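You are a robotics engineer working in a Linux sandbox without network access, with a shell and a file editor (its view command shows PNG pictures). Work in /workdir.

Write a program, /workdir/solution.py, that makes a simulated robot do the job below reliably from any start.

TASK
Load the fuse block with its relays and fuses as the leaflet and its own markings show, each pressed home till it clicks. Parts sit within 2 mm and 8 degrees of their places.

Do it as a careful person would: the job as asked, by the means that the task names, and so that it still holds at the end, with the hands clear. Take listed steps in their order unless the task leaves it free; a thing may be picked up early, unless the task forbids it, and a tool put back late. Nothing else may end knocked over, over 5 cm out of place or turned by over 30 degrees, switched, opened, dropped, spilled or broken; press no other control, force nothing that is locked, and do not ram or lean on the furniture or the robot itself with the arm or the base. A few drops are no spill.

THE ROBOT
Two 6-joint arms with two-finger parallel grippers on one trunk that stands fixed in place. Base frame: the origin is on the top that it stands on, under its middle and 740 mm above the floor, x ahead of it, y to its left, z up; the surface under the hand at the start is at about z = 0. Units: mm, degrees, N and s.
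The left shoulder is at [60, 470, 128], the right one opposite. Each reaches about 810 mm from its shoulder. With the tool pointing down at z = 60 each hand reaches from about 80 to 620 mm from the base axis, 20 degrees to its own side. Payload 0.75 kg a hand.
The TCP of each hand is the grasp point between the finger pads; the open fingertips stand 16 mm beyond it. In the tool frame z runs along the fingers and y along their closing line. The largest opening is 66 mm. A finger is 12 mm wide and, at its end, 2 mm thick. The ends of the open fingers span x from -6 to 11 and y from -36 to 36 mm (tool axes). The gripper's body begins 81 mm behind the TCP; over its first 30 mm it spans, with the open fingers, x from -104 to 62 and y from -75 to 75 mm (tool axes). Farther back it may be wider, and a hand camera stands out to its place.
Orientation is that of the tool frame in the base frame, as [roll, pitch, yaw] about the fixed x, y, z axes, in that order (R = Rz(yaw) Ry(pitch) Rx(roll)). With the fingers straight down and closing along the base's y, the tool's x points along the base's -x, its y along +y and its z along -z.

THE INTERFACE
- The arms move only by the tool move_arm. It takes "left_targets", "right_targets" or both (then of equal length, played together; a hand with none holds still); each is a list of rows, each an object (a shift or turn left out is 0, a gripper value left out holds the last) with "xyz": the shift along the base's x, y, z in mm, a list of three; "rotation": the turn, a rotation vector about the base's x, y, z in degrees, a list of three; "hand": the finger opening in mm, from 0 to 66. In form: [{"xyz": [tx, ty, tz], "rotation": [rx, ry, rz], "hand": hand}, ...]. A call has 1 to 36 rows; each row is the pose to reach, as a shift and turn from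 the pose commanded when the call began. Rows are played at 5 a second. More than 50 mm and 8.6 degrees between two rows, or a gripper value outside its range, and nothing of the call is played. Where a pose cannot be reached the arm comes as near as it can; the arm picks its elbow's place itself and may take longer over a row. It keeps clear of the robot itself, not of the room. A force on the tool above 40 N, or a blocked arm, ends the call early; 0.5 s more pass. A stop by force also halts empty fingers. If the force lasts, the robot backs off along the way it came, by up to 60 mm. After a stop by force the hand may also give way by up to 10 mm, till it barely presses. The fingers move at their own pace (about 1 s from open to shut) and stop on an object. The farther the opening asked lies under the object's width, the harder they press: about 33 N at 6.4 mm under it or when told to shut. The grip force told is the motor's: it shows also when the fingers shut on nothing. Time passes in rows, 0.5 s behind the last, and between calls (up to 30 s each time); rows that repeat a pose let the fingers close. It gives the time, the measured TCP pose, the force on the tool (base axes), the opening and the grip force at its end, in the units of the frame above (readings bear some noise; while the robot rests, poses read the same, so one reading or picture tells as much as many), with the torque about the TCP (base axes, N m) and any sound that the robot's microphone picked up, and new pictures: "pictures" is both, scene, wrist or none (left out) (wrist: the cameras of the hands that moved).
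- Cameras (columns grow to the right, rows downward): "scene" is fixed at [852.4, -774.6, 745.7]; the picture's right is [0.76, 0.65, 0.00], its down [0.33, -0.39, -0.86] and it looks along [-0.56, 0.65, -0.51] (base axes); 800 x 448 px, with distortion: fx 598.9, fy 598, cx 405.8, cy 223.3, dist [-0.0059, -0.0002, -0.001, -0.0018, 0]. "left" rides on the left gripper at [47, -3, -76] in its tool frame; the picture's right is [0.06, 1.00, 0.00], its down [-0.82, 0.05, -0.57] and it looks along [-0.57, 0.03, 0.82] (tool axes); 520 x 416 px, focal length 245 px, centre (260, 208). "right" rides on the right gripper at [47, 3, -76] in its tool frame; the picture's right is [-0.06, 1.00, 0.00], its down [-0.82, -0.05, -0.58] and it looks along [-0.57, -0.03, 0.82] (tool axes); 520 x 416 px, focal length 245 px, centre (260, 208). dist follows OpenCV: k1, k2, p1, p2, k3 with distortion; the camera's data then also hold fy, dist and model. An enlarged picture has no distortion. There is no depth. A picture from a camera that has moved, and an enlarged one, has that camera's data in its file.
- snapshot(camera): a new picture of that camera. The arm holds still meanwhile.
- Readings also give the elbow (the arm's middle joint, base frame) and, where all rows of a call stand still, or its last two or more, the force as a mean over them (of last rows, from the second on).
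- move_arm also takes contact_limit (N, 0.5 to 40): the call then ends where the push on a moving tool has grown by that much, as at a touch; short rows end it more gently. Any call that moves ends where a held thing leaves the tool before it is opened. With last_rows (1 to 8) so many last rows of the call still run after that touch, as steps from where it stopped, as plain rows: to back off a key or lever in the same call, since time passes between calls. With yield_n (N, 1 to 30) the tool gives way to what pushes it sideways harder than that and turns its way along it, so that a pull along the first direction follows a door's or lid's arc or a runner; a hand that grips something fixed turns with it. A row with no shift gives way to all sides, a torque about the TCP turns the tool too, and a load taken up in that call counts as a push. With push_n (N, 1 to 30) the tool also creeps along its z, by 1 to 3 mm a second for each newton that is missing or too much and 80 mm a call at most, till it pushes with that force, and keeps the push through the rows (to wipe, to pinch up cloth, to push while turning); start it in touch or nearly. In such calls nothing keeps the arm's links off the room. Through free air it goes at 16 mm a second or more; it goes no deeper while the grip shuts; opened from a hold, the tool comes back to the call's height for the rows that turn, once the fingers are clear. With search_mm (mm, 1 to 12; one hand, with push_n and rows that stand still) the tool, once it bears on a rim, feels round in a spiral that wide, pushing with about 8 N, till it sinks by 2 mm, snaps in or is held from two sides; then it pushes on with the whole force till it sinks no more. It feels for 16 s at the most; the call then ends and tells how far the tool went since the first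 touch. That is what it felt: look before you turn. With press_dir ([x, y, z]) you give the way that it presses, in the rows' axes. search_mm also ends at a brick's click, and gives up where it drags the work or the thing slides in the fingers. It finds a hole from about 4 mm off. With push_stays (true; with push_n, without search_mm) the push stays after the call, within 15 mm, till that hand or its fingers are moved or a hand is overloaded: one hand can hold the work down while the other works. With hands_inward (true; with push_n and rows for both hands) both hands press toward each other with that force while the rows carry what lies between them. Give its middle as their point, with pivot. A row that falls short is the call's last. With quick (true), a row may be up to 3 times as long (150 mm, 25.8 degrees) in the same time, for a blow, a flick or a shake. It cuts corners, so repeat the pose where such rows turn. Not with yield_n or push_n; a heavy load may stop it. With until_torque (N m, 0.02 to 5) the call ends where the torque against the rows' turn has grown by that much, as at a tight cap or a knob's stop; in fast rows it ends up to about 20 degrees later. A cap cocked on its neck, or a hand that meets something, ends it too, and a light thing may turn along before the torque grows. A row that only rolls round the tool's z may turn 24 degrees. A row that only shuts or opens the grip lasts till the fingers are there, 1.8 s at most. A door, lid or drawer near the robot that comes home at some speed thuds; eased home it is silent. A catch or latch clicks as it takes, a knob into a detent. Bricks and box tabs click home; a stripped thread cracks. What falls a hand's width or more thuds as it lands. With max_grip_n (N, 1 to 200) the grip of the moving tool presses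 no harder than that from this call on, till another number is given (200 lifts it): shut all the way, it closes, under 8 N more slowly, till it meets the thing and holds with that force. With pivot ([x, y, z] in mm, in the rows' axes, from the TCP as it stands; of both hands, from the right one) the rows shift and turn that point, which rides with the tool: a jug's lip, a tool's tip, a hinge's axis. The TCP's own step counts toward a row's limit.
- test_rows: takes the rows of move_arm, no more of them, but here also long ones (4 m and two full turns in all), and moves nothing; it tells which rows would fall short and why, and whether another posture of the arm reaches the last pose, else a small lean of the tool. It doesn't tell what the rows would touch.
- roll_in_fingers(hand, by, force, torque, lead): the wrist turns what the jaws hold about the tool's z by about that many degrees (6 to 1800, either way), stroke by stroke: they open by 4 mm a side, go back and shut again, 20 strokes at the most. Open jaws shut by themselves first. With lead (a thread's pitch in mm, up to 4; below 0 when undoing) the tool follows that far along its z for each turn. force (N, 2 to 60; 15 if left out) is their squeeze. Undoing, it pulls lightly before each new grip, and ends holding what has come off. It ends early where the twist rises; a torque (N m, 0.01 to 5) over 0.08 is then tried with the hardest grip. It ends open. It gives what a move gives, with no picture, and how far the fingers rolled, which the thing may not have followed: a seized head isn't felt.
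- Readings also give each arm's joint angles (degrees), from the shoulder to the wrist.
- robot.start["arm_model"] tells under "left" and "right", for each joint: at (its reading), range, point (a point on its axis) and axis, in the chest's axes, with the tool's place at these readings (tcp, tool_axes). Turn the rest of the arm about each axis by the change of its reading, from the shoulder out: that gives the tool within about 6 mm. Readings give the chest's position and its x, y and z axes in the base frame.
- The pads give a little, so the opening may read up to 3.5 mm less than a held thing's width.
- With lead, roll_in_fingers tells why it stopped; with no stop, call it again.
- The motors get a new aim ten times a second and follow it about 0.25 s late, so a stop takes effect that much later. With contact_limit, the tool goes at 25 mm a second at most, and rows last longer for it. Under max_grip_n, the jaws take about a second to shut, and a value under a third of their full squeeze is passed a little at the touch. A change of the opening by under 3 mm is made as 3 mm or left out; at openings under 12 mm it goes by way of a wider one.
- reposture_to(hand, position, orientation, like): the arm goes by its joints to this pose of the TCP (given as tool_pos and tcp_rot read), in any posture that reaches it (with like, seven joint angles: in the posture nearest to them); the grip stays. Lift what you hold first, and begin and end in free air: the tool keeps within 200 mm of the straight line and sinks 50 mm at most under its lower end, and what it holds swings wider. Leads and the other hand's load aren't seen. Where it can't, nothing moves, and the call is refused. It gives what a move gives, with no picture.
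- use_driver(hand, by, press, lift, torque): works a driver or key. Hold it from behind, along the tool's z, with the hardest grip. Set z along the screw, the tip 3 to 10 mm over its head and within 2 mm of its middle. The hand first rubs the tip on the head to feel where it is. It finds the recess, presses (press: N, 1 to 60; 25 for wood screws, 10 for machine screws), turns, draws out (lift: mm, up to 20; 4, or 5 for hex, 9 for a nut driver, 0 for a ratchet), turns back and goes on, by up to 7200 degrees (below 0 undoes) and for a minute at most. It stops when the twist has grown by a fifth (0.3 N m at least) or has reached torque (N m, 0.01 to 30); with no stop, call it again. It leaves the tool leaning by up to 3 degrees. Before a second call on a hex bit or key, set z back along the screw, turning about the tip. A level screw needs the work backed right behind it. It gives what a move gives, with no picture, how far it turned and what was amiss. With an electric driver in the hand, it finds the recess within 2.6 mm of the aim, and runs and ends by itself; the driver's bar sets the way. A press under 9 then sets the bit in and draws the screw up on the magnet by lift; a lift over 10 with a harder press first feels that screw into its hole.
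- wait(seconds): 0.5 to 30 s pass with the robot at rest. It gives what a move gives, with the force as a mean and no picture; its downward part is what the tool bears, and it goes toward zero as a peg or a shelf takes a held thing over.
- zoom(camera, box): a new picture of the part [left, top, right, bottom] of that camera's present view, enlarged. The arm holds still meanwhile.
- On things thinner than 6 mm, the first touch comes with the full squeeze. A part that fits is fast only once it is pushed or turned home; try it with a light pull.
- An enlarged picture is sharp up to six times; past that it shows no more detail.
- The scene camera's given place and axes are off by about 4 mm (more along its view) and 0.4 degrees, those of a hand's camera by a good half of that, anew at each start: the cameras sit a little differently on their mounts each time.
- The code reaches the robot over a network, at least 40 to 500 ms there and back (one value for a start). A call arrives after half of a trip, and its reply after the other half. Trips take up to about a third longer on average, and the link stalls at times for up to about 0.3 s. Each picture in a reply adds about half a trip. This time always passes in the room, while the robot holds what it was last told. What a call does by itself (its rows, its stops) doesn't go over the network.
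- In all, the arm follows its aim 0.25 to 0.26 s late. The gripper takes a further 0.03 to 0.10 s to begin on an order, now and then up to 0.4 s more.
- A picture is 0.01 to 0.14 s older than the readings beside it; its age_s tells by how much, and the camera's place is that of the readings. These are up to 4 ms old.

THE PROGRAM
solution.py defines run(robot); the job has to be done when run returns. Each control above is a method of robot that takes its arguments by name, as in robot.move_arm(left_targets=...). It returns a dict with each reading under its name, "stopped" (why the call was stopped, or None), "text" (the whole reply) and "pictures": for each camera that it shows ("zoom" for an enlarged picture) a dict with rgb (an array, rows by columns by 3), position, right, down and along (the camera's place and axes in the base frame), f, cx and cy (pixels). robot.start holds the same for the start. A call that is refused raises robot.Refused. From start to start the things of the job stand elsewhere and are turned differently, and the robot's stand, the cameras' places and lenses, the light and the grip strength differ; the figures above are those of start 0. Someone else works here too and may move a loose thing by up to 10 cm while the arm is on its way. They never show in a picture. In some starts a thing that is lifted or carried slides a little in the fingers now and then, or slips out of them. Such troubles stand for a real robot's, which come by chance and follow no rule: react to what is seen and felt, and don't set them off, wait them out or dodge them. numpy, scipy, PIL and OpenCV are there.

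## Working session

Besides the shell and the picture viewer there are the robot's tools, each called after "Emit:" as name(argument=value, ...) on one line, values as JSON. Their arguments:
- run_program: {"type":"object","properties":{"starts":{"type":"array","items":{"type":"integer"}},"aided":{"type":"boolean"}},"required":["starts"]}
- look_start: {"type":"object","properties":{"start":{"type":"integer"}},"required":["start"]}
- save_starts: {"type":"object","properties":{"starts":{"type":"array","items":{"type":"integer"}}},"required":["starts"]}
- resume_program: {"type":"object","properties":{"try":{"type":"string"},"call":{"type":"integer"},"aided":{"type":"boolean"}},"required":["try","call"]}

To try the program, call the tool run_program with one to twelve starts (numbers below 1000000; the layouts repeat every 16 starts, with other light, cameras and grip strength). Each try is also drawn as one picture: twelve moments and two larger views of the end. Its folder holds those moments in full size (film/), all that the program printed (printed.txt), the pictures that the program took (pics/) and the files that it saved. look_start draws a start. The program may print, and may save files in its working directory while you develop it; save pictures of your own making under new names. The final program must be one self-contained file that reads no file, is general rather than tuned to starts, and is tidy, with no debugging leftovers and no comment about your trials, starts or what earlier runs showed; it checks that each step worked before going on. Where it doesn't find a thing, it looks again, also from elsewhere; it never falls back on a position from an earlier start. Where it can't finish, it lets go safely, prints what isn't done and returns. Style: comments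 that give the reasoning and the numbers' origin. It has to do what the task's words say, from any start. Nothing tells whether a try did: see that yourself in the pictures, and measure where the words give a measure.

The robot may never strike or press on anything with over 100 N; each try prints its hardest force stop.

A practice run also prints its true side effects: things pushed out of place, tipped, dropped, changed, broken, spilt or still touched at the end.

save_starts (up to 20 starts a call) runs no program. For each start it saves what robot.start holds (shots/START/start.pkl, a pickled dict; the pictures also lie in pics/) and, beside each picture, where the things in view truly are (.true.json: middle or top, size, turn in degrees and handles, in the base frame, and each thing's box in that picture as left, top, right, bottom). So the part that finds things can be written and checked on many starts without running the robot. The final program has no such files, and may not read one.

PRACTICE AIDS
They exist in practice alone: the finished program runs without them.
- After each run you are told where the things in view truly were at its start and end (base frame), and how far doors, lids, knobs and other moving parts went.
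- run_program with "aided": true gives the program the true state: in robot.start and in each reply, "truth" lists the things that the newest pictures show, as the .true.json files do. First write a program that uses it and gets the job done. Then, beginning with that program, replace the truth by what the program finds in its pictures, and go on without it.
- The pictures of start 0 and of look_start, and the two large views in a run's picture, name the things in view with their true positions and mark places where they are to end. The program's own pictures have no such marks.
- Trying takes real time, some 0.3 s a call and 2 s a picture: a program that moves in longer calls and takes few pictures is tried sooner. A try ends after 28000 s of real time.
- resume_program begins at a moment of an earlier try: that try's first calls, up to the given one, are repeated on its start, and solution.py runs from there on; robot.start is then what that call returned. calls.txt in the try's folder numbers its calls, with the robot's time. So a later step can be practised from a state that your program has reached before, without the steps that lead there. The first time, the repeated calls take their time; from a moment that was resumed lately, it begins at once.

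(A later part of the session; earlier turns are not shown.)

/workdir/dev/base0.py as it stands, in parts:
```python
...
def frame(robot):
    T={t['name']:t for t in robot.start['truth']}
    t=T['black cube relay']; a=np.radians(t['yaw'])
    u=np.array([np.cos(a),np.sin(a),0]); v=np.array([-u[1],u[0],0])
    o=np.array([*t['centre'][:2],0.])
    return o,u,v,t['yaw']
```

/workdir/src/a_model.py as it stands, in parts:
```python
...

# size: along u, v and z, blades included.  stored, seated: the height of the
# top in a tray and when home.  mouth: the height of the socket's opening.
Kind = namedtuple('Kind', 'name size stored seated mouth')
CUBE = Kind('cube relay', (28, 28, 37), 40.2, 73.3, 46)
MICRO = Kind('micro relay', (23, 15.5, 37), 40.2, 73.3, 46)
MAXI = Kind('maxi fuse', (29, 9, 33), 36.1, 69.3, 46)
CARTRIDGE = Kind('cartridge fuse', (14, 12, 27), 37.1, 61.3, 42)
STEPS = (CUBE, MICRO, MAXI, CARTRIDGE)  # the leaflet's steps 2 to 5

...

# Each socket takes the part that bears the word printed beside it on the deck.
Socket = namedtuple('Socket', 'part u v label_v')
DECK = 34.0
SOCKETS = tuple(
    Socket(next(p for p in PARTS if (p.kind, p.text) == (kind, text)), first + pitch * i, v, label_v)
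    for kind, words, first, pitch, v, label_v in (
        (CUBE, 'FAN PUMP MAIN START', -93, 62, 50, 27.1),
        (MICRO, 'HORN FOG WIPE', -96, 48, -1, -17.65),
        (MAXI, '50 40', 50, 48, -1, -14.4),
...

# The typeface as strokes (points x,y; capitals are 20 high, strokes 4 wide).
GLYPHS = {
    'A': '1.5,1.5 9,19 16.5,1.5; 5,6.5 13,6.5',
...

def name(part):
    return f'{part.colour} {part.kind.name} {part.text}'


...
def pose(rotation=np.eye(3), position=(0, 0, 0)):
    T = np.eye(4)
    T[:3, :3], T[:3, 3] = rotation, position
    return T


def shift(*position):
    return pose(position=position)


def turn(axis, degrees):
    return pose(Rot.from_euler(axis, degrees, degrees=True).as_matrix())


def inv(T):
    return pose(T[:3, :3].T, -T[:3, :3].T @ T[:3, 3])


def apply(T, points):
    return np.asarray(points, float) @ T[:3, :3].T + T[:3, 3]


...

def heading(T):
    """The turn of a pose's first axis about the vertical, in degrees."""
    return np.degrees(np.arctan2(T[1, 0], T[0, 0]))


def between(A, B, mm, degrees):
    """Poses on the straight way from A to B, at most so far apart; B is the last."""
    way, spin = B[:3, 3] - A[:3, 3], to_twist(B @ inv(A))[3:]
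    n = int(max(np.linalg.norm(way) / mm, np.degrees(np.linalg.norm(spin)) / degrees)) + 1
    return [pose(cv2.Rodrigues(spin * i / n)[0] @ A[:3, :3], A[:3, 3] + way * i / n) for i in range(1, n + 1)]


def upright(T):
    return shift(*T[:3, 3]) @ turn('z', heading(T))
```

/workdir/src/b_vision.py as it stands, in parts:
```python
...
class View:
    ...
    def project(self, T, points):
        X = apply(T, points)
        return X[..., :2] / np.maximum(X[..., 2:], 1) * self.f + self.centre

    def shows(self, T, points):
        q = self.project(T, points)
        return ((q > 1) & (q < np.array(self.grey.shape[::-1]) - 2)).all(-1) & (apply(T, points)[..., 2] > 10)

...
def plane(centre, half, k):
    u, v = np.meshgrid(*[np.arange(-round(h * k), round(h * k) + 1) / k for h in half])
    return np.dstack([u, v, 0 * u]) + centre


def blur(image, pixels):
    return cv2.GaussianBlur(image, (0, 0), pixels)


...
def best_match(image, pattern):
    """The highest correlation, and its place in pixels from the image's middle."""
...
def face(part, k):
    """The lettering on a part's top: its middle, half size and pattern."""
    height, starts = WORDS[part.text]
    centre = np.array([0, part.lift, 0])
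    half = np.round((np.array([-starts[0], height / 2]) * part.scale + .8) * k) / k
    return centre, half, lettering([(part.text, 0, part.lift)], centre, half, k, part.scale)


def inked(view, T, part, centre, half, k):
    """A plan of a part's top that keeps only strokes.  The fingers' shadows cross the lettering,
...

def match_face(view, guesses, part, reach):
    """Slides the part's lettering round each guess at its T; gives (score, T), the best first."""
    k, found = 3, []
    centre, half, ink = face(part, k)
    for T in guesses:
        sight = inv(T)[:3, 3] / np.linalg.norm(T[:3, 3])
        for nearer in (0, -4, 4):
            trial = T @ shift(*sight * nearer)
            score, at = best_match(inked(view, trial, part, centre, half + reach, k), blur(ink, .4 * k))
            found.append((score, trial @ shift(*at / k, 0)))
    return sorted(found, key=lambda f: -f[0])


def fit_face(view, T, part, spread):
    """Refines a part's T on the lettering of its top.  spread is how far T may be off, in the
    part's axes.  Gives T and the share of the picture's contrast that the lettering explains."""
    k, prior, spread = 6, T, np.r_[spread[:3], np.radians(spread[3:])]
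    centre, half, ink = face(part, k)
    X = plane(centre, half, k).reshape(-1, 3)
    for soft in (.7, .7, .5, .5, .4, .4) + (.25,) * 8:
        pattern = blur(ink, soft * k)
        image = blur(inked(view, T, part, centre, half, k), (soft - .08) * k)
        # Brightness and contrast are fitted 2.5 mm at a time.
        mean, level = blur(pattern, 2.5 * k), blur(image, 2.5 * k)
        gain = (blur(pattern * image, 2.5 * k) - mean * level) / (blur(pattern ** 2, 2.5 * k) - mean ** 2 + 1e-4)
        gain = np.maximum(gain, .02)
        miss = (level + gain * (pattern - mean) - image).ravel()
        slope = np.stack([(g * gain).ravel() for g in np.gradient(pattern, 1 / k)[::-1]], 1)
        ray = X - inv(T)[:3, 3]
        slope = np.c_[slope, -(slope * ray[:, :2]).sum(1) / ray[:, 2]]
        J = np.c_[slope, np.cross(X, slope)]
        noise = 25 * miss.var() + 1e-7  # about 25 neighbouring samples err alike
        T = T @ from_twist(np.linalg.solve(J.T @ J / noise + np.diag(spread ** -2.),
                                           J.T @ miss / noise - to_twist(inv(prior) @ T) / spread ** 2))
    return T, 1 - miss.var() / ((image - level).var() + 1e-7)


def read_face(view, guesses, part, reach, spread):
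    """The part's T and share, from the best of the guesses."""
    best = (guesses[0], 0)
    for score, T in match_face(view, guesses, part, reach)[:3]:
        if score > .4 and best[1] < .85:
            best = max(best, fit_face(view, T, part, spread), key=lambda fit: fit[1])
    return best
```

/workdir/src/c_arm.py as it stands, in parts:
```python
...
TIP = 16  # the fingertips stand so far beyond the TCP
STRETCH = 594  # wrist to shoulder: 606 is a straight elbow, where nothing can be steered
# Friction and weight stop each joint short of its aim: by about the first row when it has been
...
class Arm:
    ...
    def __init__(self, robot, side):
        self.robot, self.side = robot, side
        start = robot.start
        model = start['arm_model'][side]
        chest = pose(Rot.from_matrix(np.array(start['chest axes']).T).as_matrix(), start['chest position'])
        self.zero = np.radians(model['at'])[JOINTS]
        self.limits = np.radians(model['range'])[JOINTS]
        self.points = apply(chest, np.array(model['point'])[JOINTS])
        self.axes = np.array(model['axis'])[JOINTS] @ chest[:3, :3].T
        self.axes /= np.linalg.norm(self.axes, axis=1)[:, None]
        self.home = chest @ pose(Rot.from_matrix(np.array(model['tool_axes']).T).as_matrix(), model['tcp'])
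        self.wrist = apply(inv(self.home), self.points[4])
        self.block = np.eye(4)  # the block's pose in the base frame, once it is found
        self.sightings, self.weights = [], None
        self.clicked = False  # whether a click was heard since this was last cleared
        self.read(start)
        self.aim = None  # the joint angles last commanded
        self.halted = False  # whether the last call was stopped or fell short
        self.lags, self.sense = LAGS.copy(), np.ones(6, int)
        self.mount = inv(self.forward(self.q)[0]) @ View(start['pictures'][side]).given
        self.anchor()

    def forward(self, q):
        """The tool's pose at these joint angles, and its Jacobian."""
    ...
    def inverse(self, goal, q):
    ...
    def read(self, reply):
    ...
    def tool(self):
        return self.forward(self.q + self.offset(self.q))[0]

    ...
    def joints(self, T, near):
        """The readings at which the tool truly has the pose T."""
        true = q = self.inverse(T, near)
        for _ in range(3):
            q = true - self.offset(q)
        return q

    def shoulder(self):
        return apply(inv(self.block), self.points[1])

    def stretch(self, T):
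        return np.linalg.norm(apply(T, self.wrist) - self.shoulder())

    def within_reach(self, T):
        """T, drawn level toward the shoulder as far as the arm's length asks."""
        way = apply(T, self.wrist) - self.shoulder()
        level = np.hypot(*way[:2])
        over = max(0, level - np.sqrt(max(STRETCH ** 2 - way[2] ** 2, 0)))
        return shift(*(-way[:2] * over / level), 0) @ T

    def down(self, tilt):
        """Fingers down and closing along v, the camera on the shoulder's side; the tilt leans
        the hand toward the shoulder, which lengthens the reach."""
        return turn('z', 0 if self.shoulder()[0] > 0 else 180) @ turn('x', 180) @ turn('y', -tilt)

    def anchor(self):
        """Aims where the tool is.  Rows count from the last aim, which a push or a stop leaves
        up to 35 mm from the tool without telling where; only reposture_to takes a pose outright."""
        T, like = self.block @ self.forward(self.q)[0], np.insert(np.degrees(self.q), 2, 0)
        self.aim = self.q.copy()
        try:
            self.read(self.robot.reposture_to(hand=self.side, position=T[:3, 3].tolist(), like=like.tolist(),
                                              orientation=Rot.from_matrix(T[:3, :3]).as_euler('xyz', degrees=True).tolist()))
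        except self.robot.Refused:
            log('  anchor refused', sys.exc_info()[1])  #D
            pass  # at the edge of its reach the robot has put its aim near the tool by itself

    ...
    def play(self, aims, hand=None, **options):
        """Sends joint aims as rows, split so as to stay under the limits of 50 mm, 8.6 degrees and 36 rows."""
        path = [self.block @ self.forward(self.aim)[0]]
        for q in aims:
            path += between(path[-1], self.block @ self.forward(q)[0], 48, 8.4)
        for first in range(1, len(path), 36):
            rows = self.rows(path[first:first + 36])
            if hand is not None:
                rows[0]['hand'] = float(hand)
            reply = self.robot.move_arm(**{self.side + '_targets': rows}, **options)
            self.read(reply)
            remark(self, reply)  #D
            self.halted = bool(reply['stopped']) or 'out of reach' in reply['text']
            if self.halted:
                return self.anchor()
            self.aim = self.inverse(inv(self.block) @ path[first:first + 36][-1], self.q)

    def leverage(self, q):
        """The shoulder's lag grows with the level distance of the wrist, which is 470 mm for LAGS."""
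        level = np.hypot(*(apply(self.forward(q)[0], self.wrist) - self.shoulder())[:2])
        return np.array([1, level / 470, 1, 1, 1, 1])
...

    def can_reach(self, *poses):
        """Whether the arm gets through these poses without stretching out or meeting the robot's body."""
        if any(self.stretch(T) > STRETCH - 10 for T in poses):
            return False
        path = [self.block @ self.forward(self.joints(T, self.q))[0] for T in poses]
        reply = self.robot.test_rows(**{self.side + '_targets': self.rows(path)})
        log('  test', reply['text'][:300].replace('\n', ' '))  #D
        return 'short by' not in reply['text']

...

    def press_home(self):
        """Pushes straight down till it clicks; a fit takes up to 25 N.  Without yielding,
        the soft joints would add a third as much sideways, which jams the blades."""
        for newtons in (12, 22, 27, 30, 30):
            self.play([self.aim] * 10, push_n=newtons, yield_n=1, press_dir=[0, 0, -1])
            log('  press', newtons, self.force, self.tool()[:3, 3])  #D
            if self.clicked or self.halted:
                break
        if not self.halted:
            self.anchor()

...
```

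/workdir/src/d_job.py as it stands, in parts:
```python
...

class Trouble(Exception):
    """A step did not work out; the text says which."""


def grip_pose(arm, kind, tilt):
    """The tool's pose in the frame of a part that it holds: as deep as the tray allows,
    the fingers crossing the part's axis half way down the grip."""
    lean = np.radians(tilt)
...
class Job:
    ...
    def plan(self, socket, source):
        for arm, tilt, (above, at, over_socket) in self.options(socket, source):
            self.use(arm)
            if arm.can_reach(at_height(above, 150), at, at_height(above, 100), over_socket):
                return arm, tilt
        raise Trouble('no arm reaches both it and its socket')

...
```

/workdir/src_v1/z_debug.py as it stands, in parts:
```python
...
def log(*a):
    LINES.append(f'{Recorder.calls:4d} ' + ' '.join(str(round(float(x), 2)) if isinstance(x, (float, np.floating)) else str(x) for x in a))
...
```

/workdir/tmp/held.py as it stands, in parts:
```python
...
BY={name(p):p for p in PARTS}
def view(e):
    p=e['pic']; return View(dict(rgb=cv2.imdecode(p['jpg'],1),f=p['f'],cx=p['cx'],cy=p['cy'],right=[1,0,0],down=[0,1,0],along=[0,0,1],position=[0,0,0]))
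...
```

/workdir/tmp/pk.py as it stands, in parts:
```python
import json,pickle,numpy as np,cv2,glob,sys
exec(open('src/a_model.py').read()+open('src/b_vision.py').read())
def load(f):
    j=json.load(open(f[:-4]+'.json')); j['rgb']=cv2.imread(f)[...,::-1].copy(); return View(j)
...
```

View /workdir/tmp/a.png

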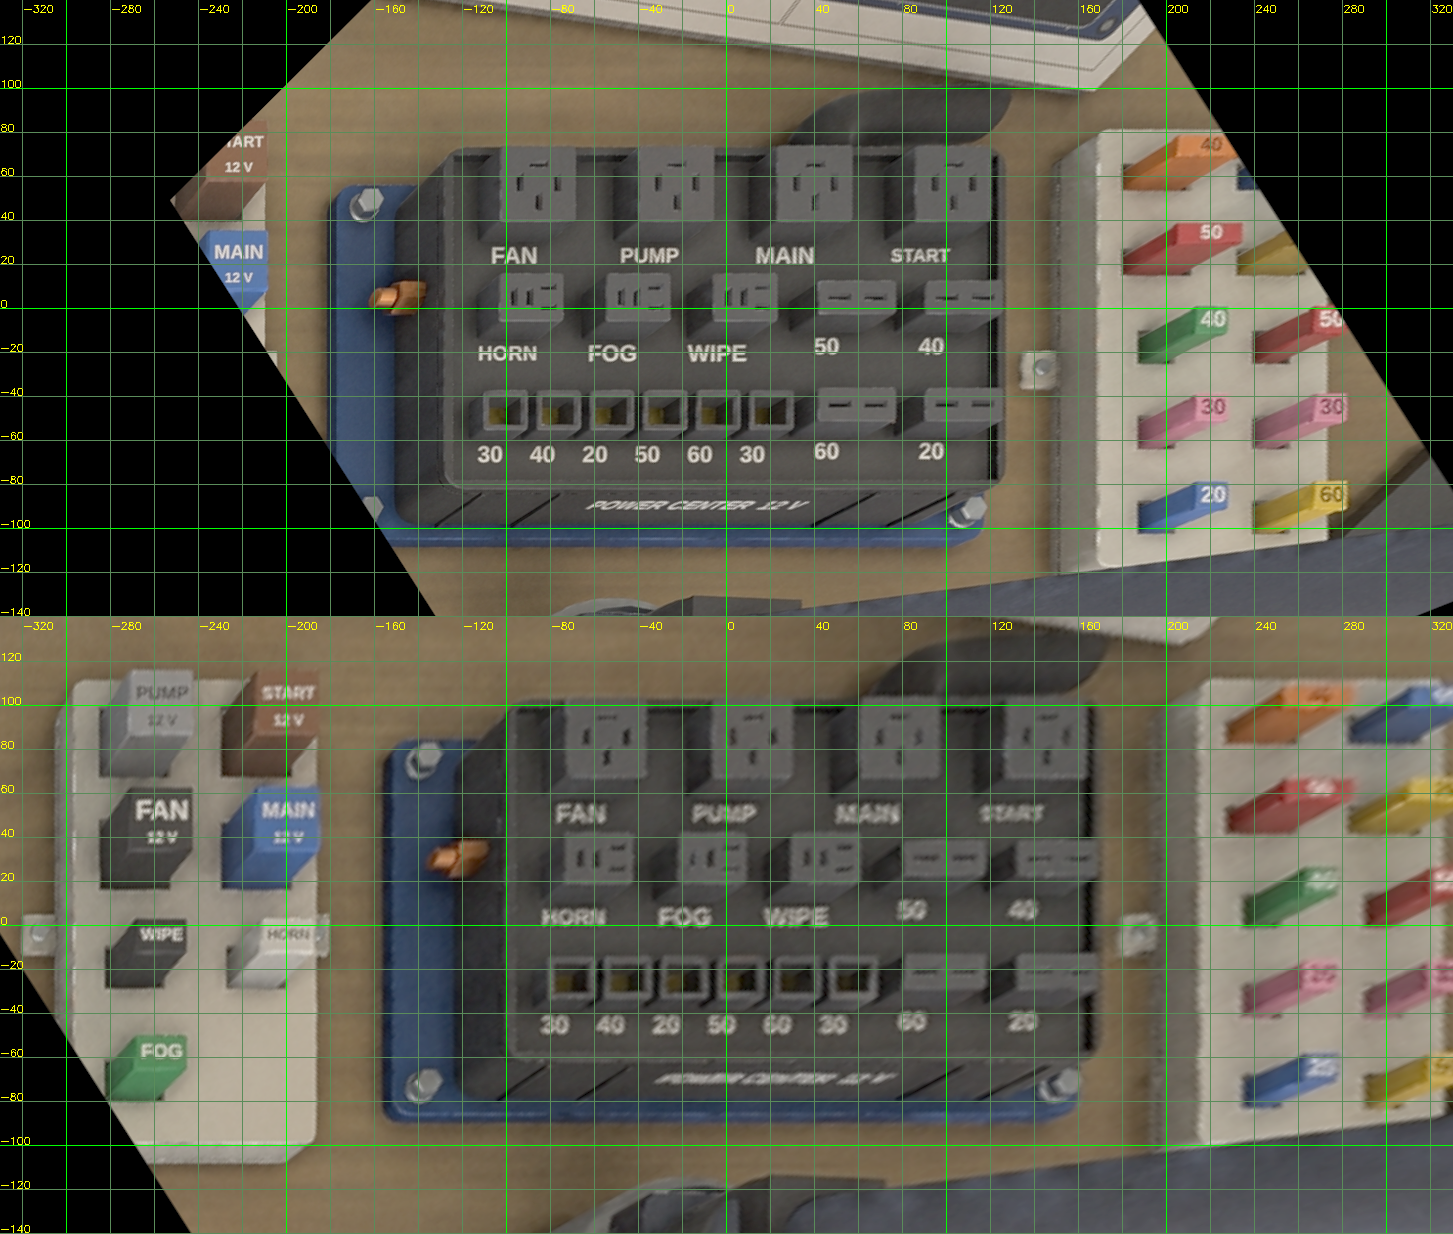

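```bash
cd /workdir && cat tmp/held.py | head -30; cat > tmp/col.py <<'E'
exec(open('tmp/held.py').read().split("if __name__")[0])
import glob,collections
D=collections.defaultdict(list)
for run in sorted(glob.glob('runs/01[356]*')):
    L=pickle.load(open(run+'/log.pkl','rb')); seen=set()
    for e in L:
        if e['kind']=='face' and e['share']>.85 and e['part'] not in seen:
            seen.add(e['part']); v=view(e); p=BY[e['part']]
            im=v.plan(e['seen'],(0,0,0),np.array(p.kind.size[:2])/2-1,3,v.rgb).reshape(-1,3)
            D[e['part']].append(np.median(im,0))
np.set_printoptions(precision=2,suppress=True)
for k,c in D.items():
    c=np.array(c); l=np.log(c+15); ch=l-l.mean(1,keepdims=True)
    print(f'{k:28s}',len(c),np.median(c,0).round(),'chroma',ch.mean(0),ch.std(0),'bright sd %.2f'%l.mean(1).std())
E
python tmp/col.py
```

```text
import pickle,sys,numpy as np,glob
exec(''.join(open(f).read() for f in sorted(glob.glob('src/[a-c]_*.py'))))
np.set_printoptions(precision=2,suppress=True,linewidth=200)
sys.path.insert(0,'tmp'); from show import tile
BY={name(p):p for p in PARTS}
def view(e):
    p=e['pic']; return View(dict(rgb=cv2.imdecode(p['jpg'],1),f=p['f'],cx=p['cx'],cy=p['cy'],right=[1,0,0],down=[0,1,0],along=[0,0,1],position=[0,0,0]))
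def overlay(v,T,part,txt=''):
    im=v.rgb.copy(); a,b,_=np.array(part.kind.size)/2
    cv2.polylines(im,[np.round(v.project(T,[[-a,-b,0],[a,-b,0],[a,b,0],[-a,b,0]])*16).astype('i4')],True,(255,0,255),1,cv2.LINE_AA,4)
    cv2.putText(im,txt,(5,20),0,.7,(0,255,0),2); return im
if __name__=='__main__':
    L=pickle.load(open(sys.argv[1]+'/log.pkl','rb')); want=list(map(int,sys.argv[2:])); ims=[]
    for e in L:
        if e['kind'] in('held','face') and e['call'] in want:
            v=view(e); T=e['seen'] if e['kind']=='face' else inv(e['mount'])@e['new']
            ims.append(overlay(v,T,BY[e['part']],f"{e['call']} {e['share']:.2f}"))
    tile(ims,4,'tmp/a.png',.75)
brown cube relay START       19 [72. 47. 33.] chroma [ 0.32 -0.02 -0.3 ] [0.04 0.01 0.04] bright sd 0.15
blue cube relay MAIN         18 [ 42.  66. 110.] chroma [-0.37 -0.03  0.41] [0.04 0.01 0.04] bright sd 0.15
grey cube relay PUMP         19 [88. 82. 78.] chroma [ 0.05  0.01 -0.06] [0.04 0.01 0.04] bright sd 0.13
black cube relay FAN         20 [38. 36. 32.] chroma [ 0.05  0.01 -0.06] [0.04 0.01 0.04] bright sd 0.15
black micro relay WIPE       20 [37. 34. 32.] chroma [ 0.05  0.01 -0.06] [0.04 0.01 0.04] bright sd 0.15
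green micro relay FOG        20 [42. 82. 44.] chroma [-0.21  0.36 -0.15] [0.05 0.02 0.04] bright sd 0.15
white micro relay HORN       20 [144. 128. 112.] chroma [ 0.09  0.02 -0.1 ] [0.04 0.01 0.04] bright sd 0.15
red maxi fuse 50             20 [132.  36.  29.] chroma [ 0.75 -0.32 -0.43] [0.05 0.03 0.04] bright sd 0.17
blue maxi fuse 60            20 [ 38.  64. 118.] chroma [-0.41 -0.02  0.43] [0.07 0.01 0.07] bright sd 0.14
orange maxi fuse 40          19 [159.  72.  23.] chroma [ 0.71  0.04 -0.75] [0.04 0.03 0.06] bright sd 0.15
yellow maxi fuse 20          20 [149. 113.  16.] chroma [ 0.63  0.38 -1.01] [0.06 0.06 0.12] bright sd 0.17
pink cartridge fuse 30       20 [156.  80.  95.] chroma [ 0.35 -0.23 -0.12] [0.03 0.02 0.04] bright sd 0.14
green cartridge fuse 40      20 [46. 96. 47.] chroma [-0.22  0.38 -0.16] [0.05 0.03 0.04] bright sd 0.17
blue cartridge fuse 20       20 [ 43.  66. 116.] chroma [-0.38 -0.03  0.41] [0.06 0.01 0.06] bright sd 0.15
red cartridge fuse 50        20 [126.  32.  25.] chroma [ 0.76 -0.33 -0.43] [0.06 0.04 0.03] bright sd 0.17
yellow cartridge fuse 60     20 [152. 114.  19.] chroma [ 0.62  0.36 -0.99] [0.05 0.05 0.09] bright sd 0.20
```

```bash
cd /workdir && rm -rf src_v2 && cp -r src src_v2 && python - <<'E'
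p='src/a_model.py'; s=open(p).read()
s=s.replace('''# size: along u, v and z, blades included.  stored, seated: the height of the
# top in a tray and when home.  mouth: the height of the socket's opening.
Kind = namedtuple('Kind', 'name size stored seated mouth')
CUBE = Kind('cube relay', (28, 28, 37), 40.2, 73.3, 46)
MICRO = Kind('micro relay', (23, 15.5, 37), 40.2, 73.3, 46)
MAXI = Kind('maxi fuse', (29, 9, 33), 36.1, 69.3, 46)
CARTRIDGE = Kind('cartridge fuse', (14, 12, 27), 37.1, 61.3, 42)
''','''# size: along u, v and z, blades included.  body: its height without them.  stored, seated:
# the height of the top in a tray and when home.  mouth: the height of the socket's opening.
Kind = namedtuple('Kind', 'name size body stored seated mouth')
CUBE = Kind('cube relay', (28, 28, 37), 26, 40.2, 73.3, 46)
MICRO = Kind('micro relay', (23, 15.5, 37), 26, 40.2, 73.3, 46)
MAXI = Kind('maxi fuse', (29, 9, 33), 21, 36.1, 69.3, 46)
CARTRIDGE = Kind('cartridge fuse', (14, 12, 27), 27, 37.1, 61.3, 42)
''')
s=s.replace('''
# Each socket takes the part''','''COLOURS = {  # as the hands' cameras see them
    'black': (37, 35, 32), 'grey': (88, 82, 78), 'white': (144, 128, 112), 'brown': (72, 47, 33),
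    'red': (129, 34, 27), 'orange': (159, 72, 23), 'yellow': (150, 113, 17), 'green': (44, 89, 45),
    'blue': (41, 65, 115), 'pink': (156, 80, 95),
}

# Each socket takes the part''')
s=s.replace('''
# The typeface as strokes''','''
TRAYS, TRAY_TOP = ((-250, -5), (250, -5)), 18.5  # bolted down off the block's two ends
FIXTURES = (  # boxes that the hands keep out of: u, v, half length, half width, top
    (0, 0, 157, 88, 7), (0, 0, 128, 78, DECK), (105, 95, 55, 20, 26),  # the block's plate, body and cable
    *((s.u, s.v, s.part.kind.size[0] / 2 + 3, s.part.kind.size[1] / 2 + 3, s.part.kind.mouth) for s in SOCKETS),
    *((u, v, 52, 100, TRAY_TOP) for u, v in TRAYS),
    (0, 322, 260, 200, 90), (0, 347, 260, 200, 180), (0, 372, 260, 200, 320),  # the leaflet leans back behind
)

# The typeface as strokes''')
s=s.replace('''def name(part):
    return f'{part.colour} {part.kind.name} {part.text}'
''','''class Trouble(Exception):
    """A step did not work out; the text says which."""


def name(part):
    return f'{part.colour} {part.kind.name} {part.text}'
''')
s=s.replace('''def upright(T):
    return shift(*T[:3, 3]) @ turn('z', heading(T))
''','''def angle(A, B):
    """The turn from one pose to the other, in degrees."""
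    return np.degrees(np.arccos(np.clip((np.trace(A[:3, :3].T @ B[:3, :3]) - 1) / 2, -1, 1)))


def at_height(T, z):
    return shift(0, 0, z - T[2, 3]) @ T


def aligned(T, row):
    """T, turned the least so that one of its axes lies along the frame's axis of that number."""
    nearest = np.argmax(abs(T[row, :3]))
    spin = Rot.align_vectors([np.eye(3)[row] * np.sign(T[row, nearest])], [T[:3, nearest]])[0]
    return pose(spin.as_matrix() @ T[:3, :3], T[:3, 3])


def settled(T):
    """A part's measured pose, made level unless it clearly leans."""
    level = aligned(T, 2)
    return level if angle(T, level) < 7 else T


def standing(T):
    return T[2, 2] > .9


def seat(socket):
    return shift(socket.u, socket.v, socket.part.kind.seated)


def corners(kind, T):
    u, v = np.array(kind.size[:2]) / 2
    return apply(T, [(a, b, c) for a in (-u, u) for b in (-v, v) for c in (0, -kind.body)])


ON_ITS_SIDES = (turn('x', 90), turn('x', -90), turn('y', 90), turn('y', -90))
''')
s=s.replace('''def heading(T):
    """The turn of a pose's first axis about the vertical, in degrees."""
    return np.degrees(np.arctan2(T[1, 0], T[0, 0]))


''','')
open(p,'w').write(s)

p='src/b_vision.py'; s=open(p).read()
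a=s.index('def match_face'); b=s.index('def fit_face')
s=s[:a]+'''def facing(T):
    """The cosine of the angle under which the camera sees a part's top."""
    return inv(T)[2, 3] / np.linalg.norm(T[:3, 3])


def match_face(view, guesses, part, reach, depth):
    """Slides the part's lettering round each guess at its T, by reach along the top and by depth
    across it.  Gives (score, T), the best first."""
    k, found = 3, []
    centre, half, ink = face(part, k)
    for T in guesses:
        # The lettering matches while its size is right within 2 percent.
        steps = int(depth / max(.04 * np.linalg.norm(T[:3, 3]) * facing(T), .7)) + 1
        for across in np.linspace(-depth, depth, 2 * steps + 1):
            trial = T @ shift(0, 0, across)
            score, at = best_match(inked(view, trial, part, centre, half + reach, k), blur(ink, .4 * k))
            found.append((score, trial @ shift(*at / k, 0)))
    return sorted(found, key=lambda f: -f[0])


'''+s[b:]
a=s.index('def read_face')
s=s[:a]+'''def read_face(view, matches, part, spread):
    """The part's T and share, from the best of the matches."""
    best = (np.eye(4), 0)
    for score, T in matches[:4]:
        if score > .4 and best[1] < .85:
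            best = max(best, fit_face(view, T, part, spread), key=lambda fit: fit[1])
    return best


def likeness(rgb, part):
    """How well each pixel has the part's colour, from 0 to 1.  Light and cameras shift a colour
    by 0.05 between red and blue, but by only 0.015 in green; shade halves its brightness."""
    r, g, b = np.moveaxis(np.log(rgb + 15.) - np.log(np.add(COLOURS[part.colour], 15.)), -1, 0)
    vivid = np.ptp(np.log(np.add(COLOURS[part.colour], 15.)))  # gloss and shade dull the vivid ones
    d = ((r - b) / (.2 + .2 * vivid)) ** 2 + ((g - (r + b) / 2) / (.05 + .1 * vivid)) ** 2 + ((r + g + b) / 1.4) ** 2
    return np.exp(-d / 2).astype('f4')


def spot_colour(view, T, part, middle):
    """Patches of the part's colour and size in an unenlarged picture, as (score, point)."""
    k, half, size = .7, (260, 320), min(part.kind.size[:2]) / 2 + 3
    points = plane(middle, half, k)
    x, y = np.moveaxis((view.project(T, points) - view.centre) / view.f, -1, 0)
    beside_fingers = (y < -.24) | (abs(x) < .33 + .33 * y)
    clear = cv2.erode((view.shows(T, points) & beside_fingers).astype('u1'), np.ones((9, 9)))
    like = likeness(blur(view.plan(T, middle, half, k, view.rgb), 1), part)
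    ring = np.max([np.roll(blur(like, .4 * size * k), (round(a * k), round(b * k)), (0, 1))
                   for a, b in 28 * np.array([(1, 0), (-1, 0), (0, 1), (0, -1), (.7, .7), (.7, -.7), (-.7, .7), (-.7, -.7)])], 0)
    R = (blur(like, .6 * size * k) - .5 * ring - .5 * blur(like, 25 * k)) * clear
    return [(float(R[i, j]), points[i, j]) for i, j in np.argwhere((R > .1) & (R == cv2.dilate(R, np.ones((25, 25)))))]


def find_pocket(view, T, kind, pocket):
    """Where an empty pocket lies that is expected at that pose: a dark hole in the light tray."""
    k, half = 3, np.array(kind.size[:2]) / 2 + 1
    pattern = (abs(plane((0, 0, 0), half + 4, k)[..., :2]) > half).any(2).astype('f4')
    plan = view.plan(T @ at_height(pocket, TRAY_TOP), (0, 0, 0), half + 16, k)
    score, at = best_match(np.maximum(plan, .75 * np.percentile(plan, 70)), blur(pattern, .5 * k))
    log('  pocket', score, at / k)  #D
    return pocket @ shift(*at / k, 0) if score > .5 else None


'''
open(p,'w').write(s)

p='src/c_arm.py'; s=open(p).read()
s=s.replace("STRETCH = 594  # wrist to shoulder: 606 is a straight elbow, where nothing can be steered","STRETCH = 598  # wrist to shoulder: 606 is a straight elbow, where nothing can be steered")
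s=s.replace('''        self.halted = False  # whether the last call was stopped or fell short
''','''        self.halted = False  # whether the last call was stopped or fell short
        self.shut = False  # whether the fingers were last told to shut
''')
s=s.replace('''        self.anchor()

    def forward''','''        # It rests beside its own shoulder and above all that stands on the bench, 200 mm at the most.
        self.rest = self.inverse(shift(260, 370 * np.sign(self.points[1][1]), 260) @ turn('y', 180), self.q)

    def forward''')
s=s.replace('''    def down(self, tilt):''','''    def posture(self, T):
        """The joint angles for T with the wrist well bent and no joint near its stop; None if there are none."""
        foot = np.hypot(*(apply(T, (0, 0, -100)) - self.shoulder())[:2])
        if self.stretch(T) > STRETCH - 6 or foot < 135:
            return None
        for roll in (0, -2, 2):
            q = self.inverse(T, np.r_[self.zero[:5], roll])
            if abs(self.forward(q)[0] - T).max() < .01 and (abs(q[:, None] - self.limits) > .1).all():
                return q if q[4] > .3 and abs(q[3]) < 1.6 else None
        return None

    def down(self, tilt):''')
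s=s.replace('''        """Aims where the tool is.  Rows count from the last aim, which a push or a stop leaves
        up to 35 mm from the tool without telling where; only reposture_to takes a pose outright."""''','''        """Aims where the tool is.  Rows count from the last aim, which a push or a stop, of either arm,
        shifts by up to 35 mm without telling where; only reposture_to takes a pose outright."""''')
s=s.replace('''split so as to stay under the limits of 50 mm, 8.6 degrees and 36 rows."""
        path = [self.block @ self.forward(self.aim)[0]]
        for q in aims:
            path += between(path[-1], self.block @ self.forward(q)[0], 48, 8.4)
        for first in range(1, len(path), 36):
            rows = self.rows(path[first:first + 36])
            if hand is not None:
                rows[0]['hand'] = float(hand)
''','''under the limits of 50 mm and 8.6 degrees; 21 rows are less than half a turn."""
        path = [self.block @ self.forward(self.aim)[0]]
        for q in aims:
            path += between(path[-1], self.block @ self.forward(q)[0], 48, 8.4)
        for first in range(1, len(path), 21):
            rows = self.rows(path[first:first + 21])
            if hand is not None:
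                rows[0]['hand'], self.shut = float(hand), hand == 0
''')
s=s.replace('''            if self.halted:
                return self.anchor()
            self.aim = self.inverse(inv(self.block) @ path[first:first + 36][-1], self.q)
''','''            if self.halted:
                self.anchor()
                if 'left the tool' in (reply['stopped'] or ''):
                    raise Trouble('it slipped out of the fingers')
                return
            self.aim = self.inverse(inv(self.block) @ path[first:first + 21][-1], self.q)
''')
a=s.index('    def can_reach'); b=s.index('    def press_home')
s=s[:a]+'''    def swing(self, *postures):
        """Goes through these joint angles, each joint evenly, which no straight way round a stop can do."""
        stops = [self.q, *postures]
        self.play([q for a, b in zip(stops, stops[1:]) for q in np.linspace(a, b, int(abs(b - a).max() / .1) + 2)[1:]])

    def meets_robot(self, T):
        """Whether the arm would meet the robot's body on its way down to T, or 6 mm nearer to its foot."""
        inward = (self.shoulder() - T[:3, 3]) * [1, 1, 0]
        poses = at_height(self.tool(), 200), at_height(T, 200), T, shift(*6 * inward / np.linalg.norm(inward)) @ T
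        path = [self.block @ self.forward(self.joints(self.within_reach(P), q))[0]
                for P, q in zip(poses, [self.q] + 3 * [self.posture(T)])]
        reply = self.robot.test_rows(**{self.side + '_targets': self.rows(path)})
        if 'short' in reply['text']: log('  test', reply['text'][:300].replace('\\n', ' '))  #D
        return "robot's body" in reply['text']

    def fingers(self, opening):
        self.play([self.aim] * 3, hand=opening)

    def holds(self):
        return self.shut and self.gap > 4

    def push_down(self, newtons, rows=1, **options):
        self.play([self.aim] * rows, push_n=newtons, press_dir=[0, 0, -1], **options)
        if not self.halted:
            self.anchor()

'''+s[b:]
open(p,'w').write(s)
E
cat > src/d_plan.py <<'E'
# ---------------------------------------------------------------------- planning

# The front of the gripper's body in the tool's frame: the camera's arm and the fingers' rail.
BODY = np.array([(x, y, -81) for x in np.linspace(-104, 62, 9) for y in (-35, -12, 12, 35)]
                + [(x, y, -81) for x in (-35, -12, 12, 35) for y in (-75, -55, 55, 75)])
PAD = np.array([(x, 0, z) for x in np.arange(-5.5, 6) for z in np.arange(-3.5, TIP)])  # a point to each square mm
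# The tool's turns in a part's frame, with the fingers on two opposite sides of the part.
GRIPS = [(roll, tilt, turn('z', roll) @ turn('x', 180) @ turn('y', -tilt))
         for roll in (0, 180, 90, 270) for tilt in (*range(-120, 121, 2), 180)]
SPOTS = [(u, v) for v in (-165, -235) for u in range(-360, 361, 60)]  # the bare bench before the block

# grip: the tool's pose in the part's frame.  goal: the part's pose afterwards; None to tumble it.
Transfer = namedtuple('Transfer', 'arm grip opening goal')


def finger_points(*gaps):
    """The fingers' outline in the tool's frame: 12 mm wide, 2 mm thick at the end, then thicker."""
    return np.array([(x, side * (gap / 2 + out), TIP - back) for gap in gaps for x in (-6, 6) for side in (-1, 1)
                     for back in (0, 8, 16, 32) for out in (0, 2 + .3 * back)])


def lean(T):
    """How far the fingers are from pointing straight down, in degrees."""
    return np.degrees(np.arccos(np.clip(-T[2, 2], -1, 1)))


class Bench:
    """What stands where, and which grips that leaves room for."""

    def __init__(self, arms):
        self.arms = arms
        self.loose = {}  # for each socket, its part's pose, while it is known and in no hand
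        self.pockets = []  # (kind, pose) of the pockets in which parts were found
        self.done = set()
        self.failed = []  # (arm, tool pose) of the grips that did not work

    def parts(self):
        return [*((s.part, seat(s)) for s in self.done), *((s.part, T) for s, T in self.loose.items())]

    def tops(self, points, margin=0):
        """The height of what stands under each point."""
        spans = [corners(part.kind, T) for part, T in self.parts()]
        B = np.array([*FIXTURES, *((*P.mean(0)[:2], *np.ptp(P, axis=0)[:2] / 2, P[:, 2].max()) for P in spans)])
        return ((abs(np.array(points)[:, None, :2] - B[:, :2]) < B[:, 2:4] + margin).all(2) * B[:, 4]).max(1)

    def room(self, T, points, margin):
        P = apply(T, points)
        return (P[:, 2] - self.tops(P, margin)).min()

    def allows(self, arm, T):
        return arm.stretch(T) < STRETCH and self.room(T, BODY, 10) > 6 and arm.posture(T) is not None

    def rested(self, kind, T):
        """A lying part's pose, set down on what is under it: seen from afar, its height is 8 mm uncertain."""
        P = corners(kind, T)
        gap = P[:, 2].min() - self.tops([P.mean(0)])[0]
        return shift(0, 0, -gap) @ T if abs(gap) < 10 and not standing(T) else T

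    def fit_grip(self, kind, R, ends):
        """The deepest grip with the turn R that suits the part's poses at both ends, and the fingers' opening."""
        width = abs(R[:2, 1]) @ kind.size[:2]
        # The fingers cross the part's axis half way down the grip, so that a push does not turn it.
        depths = [kind.body / 2]
        if any(map(standing, ends)):
            depth = (kind.stored - TRAY_TOP - 4.5 - 6 * np.sin(np.radians(lean(R)))) / 2
            depths = [depth] if all(map(standing, ends)) else [depth, depth + 3, depth + 6]
        for opening in (width + 20, width + 12, width + 7):
            found = []
            for depth in depths:
                grip = shift(0, 0, -depth) @ R @ shift(0, 0, 10 - TIP)
                # A standing part leaves the fingertips 4.5 mm to spare; beside a lying one they all but touch.
                lack = max(((4.5 if standing(T) else 1) - self.room(T @ grip, finger_points(width, opening), 1))
                           / -(T @ grip)[2, 2] for T in ends)
                grip = grip @ shift(0, 0, -max(lack, 0))
                inside = abs(apply(grip, PAD) + [0, 0, kind.body / 2]) < np.array([*kind.size[:2], kind.body]) / 2
                found.append((inside.all(1).sum(), grip))
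            area, grip = max(found, key=lambda f: f[0])
            if area > 45:  # a third of the usual grip still holds a few grams
                return grip, opening
        return None

    def transfers(self, kind, source, goal, inserting=False):
        """The ways to bring a part from source to goal with one grip, the most upright first."""
        ends, ranked = [T for T in (source, goal) if T is not None], []
        for roll, tilt, R in GRIPS:
            steepest = max(lean(T @ R) for T in ends)
            for arm in self.arms if steepest < 56 else ():
                # At a socket the camera is on the shoulder's side, whence it sees the deck and the part's top.
                if inserting and not (-22 < tilt and angle(R, arm.down(tilt)) < 1):
                    continue
                cost = steepest + 8 * (arm.shoulder()[0] * source[0, 3] < 0) + 30 * (tilt > 56)
                cost += 30 * sum(other is arm and angle(T, source @ R) < 7 and np.linalg.norm((T - source)[:3, 3]) < 40
                                 for other, T in self.failed)
                ranked.append((cost, arm, R))
        for _, arm, R in sorted(ranked, key=lambda r: r[0]):
            fitted = all(arm.stretch(T @ R) < STRETCH + 30 for T in ends) and self.fit_grip(kind, R, ends)
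            if fitted and all(self.allows(arm, shift(0, 0, z) @ T @ fitted[0]) for T in ends for z in (25, 0)):
                yield Transfer(arm, *fitted, goal)

    def empty_pockets(self, kind):
        """The poses in which a part of this kind could be stood in a pocket, the right way round first."""
        empty = [P for k, P in self.pockets
                 if k == kind and all(np.hypot(*(P - T)[:2, 3]) > 30 for T in self.loose.values())]
        turns = (0, 90, 270, 180) if kind.size[0] == kind.size[1] else (0, 180)
        return [P @ turn('z', yaw) for yaw in turns for P in empty]

    def bare_spots(self, near):
        """Places on the bench, clear of the robot's feet and trunk, the nearest first."""
        trunk = inv(self.arms[0].block)[:3, 3]
        spots = [np.array([u, v, 0.]) for u, v in SPOTS]
        spots = [p for p in spots if np.hypot(*(p - trunk)[:2]) > 130 and self.tops([p], 40)[0] == 0
                 and all(np.hypot(*(p - arm.shoulder())[:2]) > 190 for arm in self.arms)]
        return sorted(spots, key=lambda p: np.hypot(*(p - near)[:2]))

    def lying_poses(self, kind, source):
        """Poses on the bare bench to which a part can be carried, on the side on which it lies now."""
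        sides = sorted(ON_ITS_SIDES, key=lambda R: -R[2, :3] @ source[2, :3])[:1 if abs(source[2, 2]) < .7 else 4]
        return [self.rested(kind, at_height(shift(*p) @ turn('z', yaw) @ R @ shift(0, 0, kind.body / 2), 8))
                for p in self.bare_spots(source[:3, 3]) for R in sides for yaw in range(0, 360, 45)]

E
git mv 2>/dev/null; mv src/d_job.py src/e_job.py; sed -n 1,20p src/e_job.py
```

```text
# ----------------------------------------------------------------------- the job

CLEAR = 88  # blades and fingertips travel at this height, 15 over the seated relays
TRAY_TOP = 18.5
GOOD_FACE = .75  # the right word explains over 0.85 of the contrast


class Trouble(Exception):
    """A step did not work out; the text says which."""


def grip_pose(arm, kind, tilt):
    """The tool's pose in the frame of a part that it holds: as deep as the tray allows,
    the fingers crossing the part's axis half way down the grip."""
    lean = np.radians(tilt)
    depth = kind.stored - TRAY_TOP - 4.5 - 6 * np.sin(lean)  # a tilted fingertip's corner hangs lower
    return shift(0, 0, -depth / 2) @ arm.down(tilt) @ shift(0, 0, depth / 2 / np.cos(lean) - TIP)


def at_height(T, z):
```

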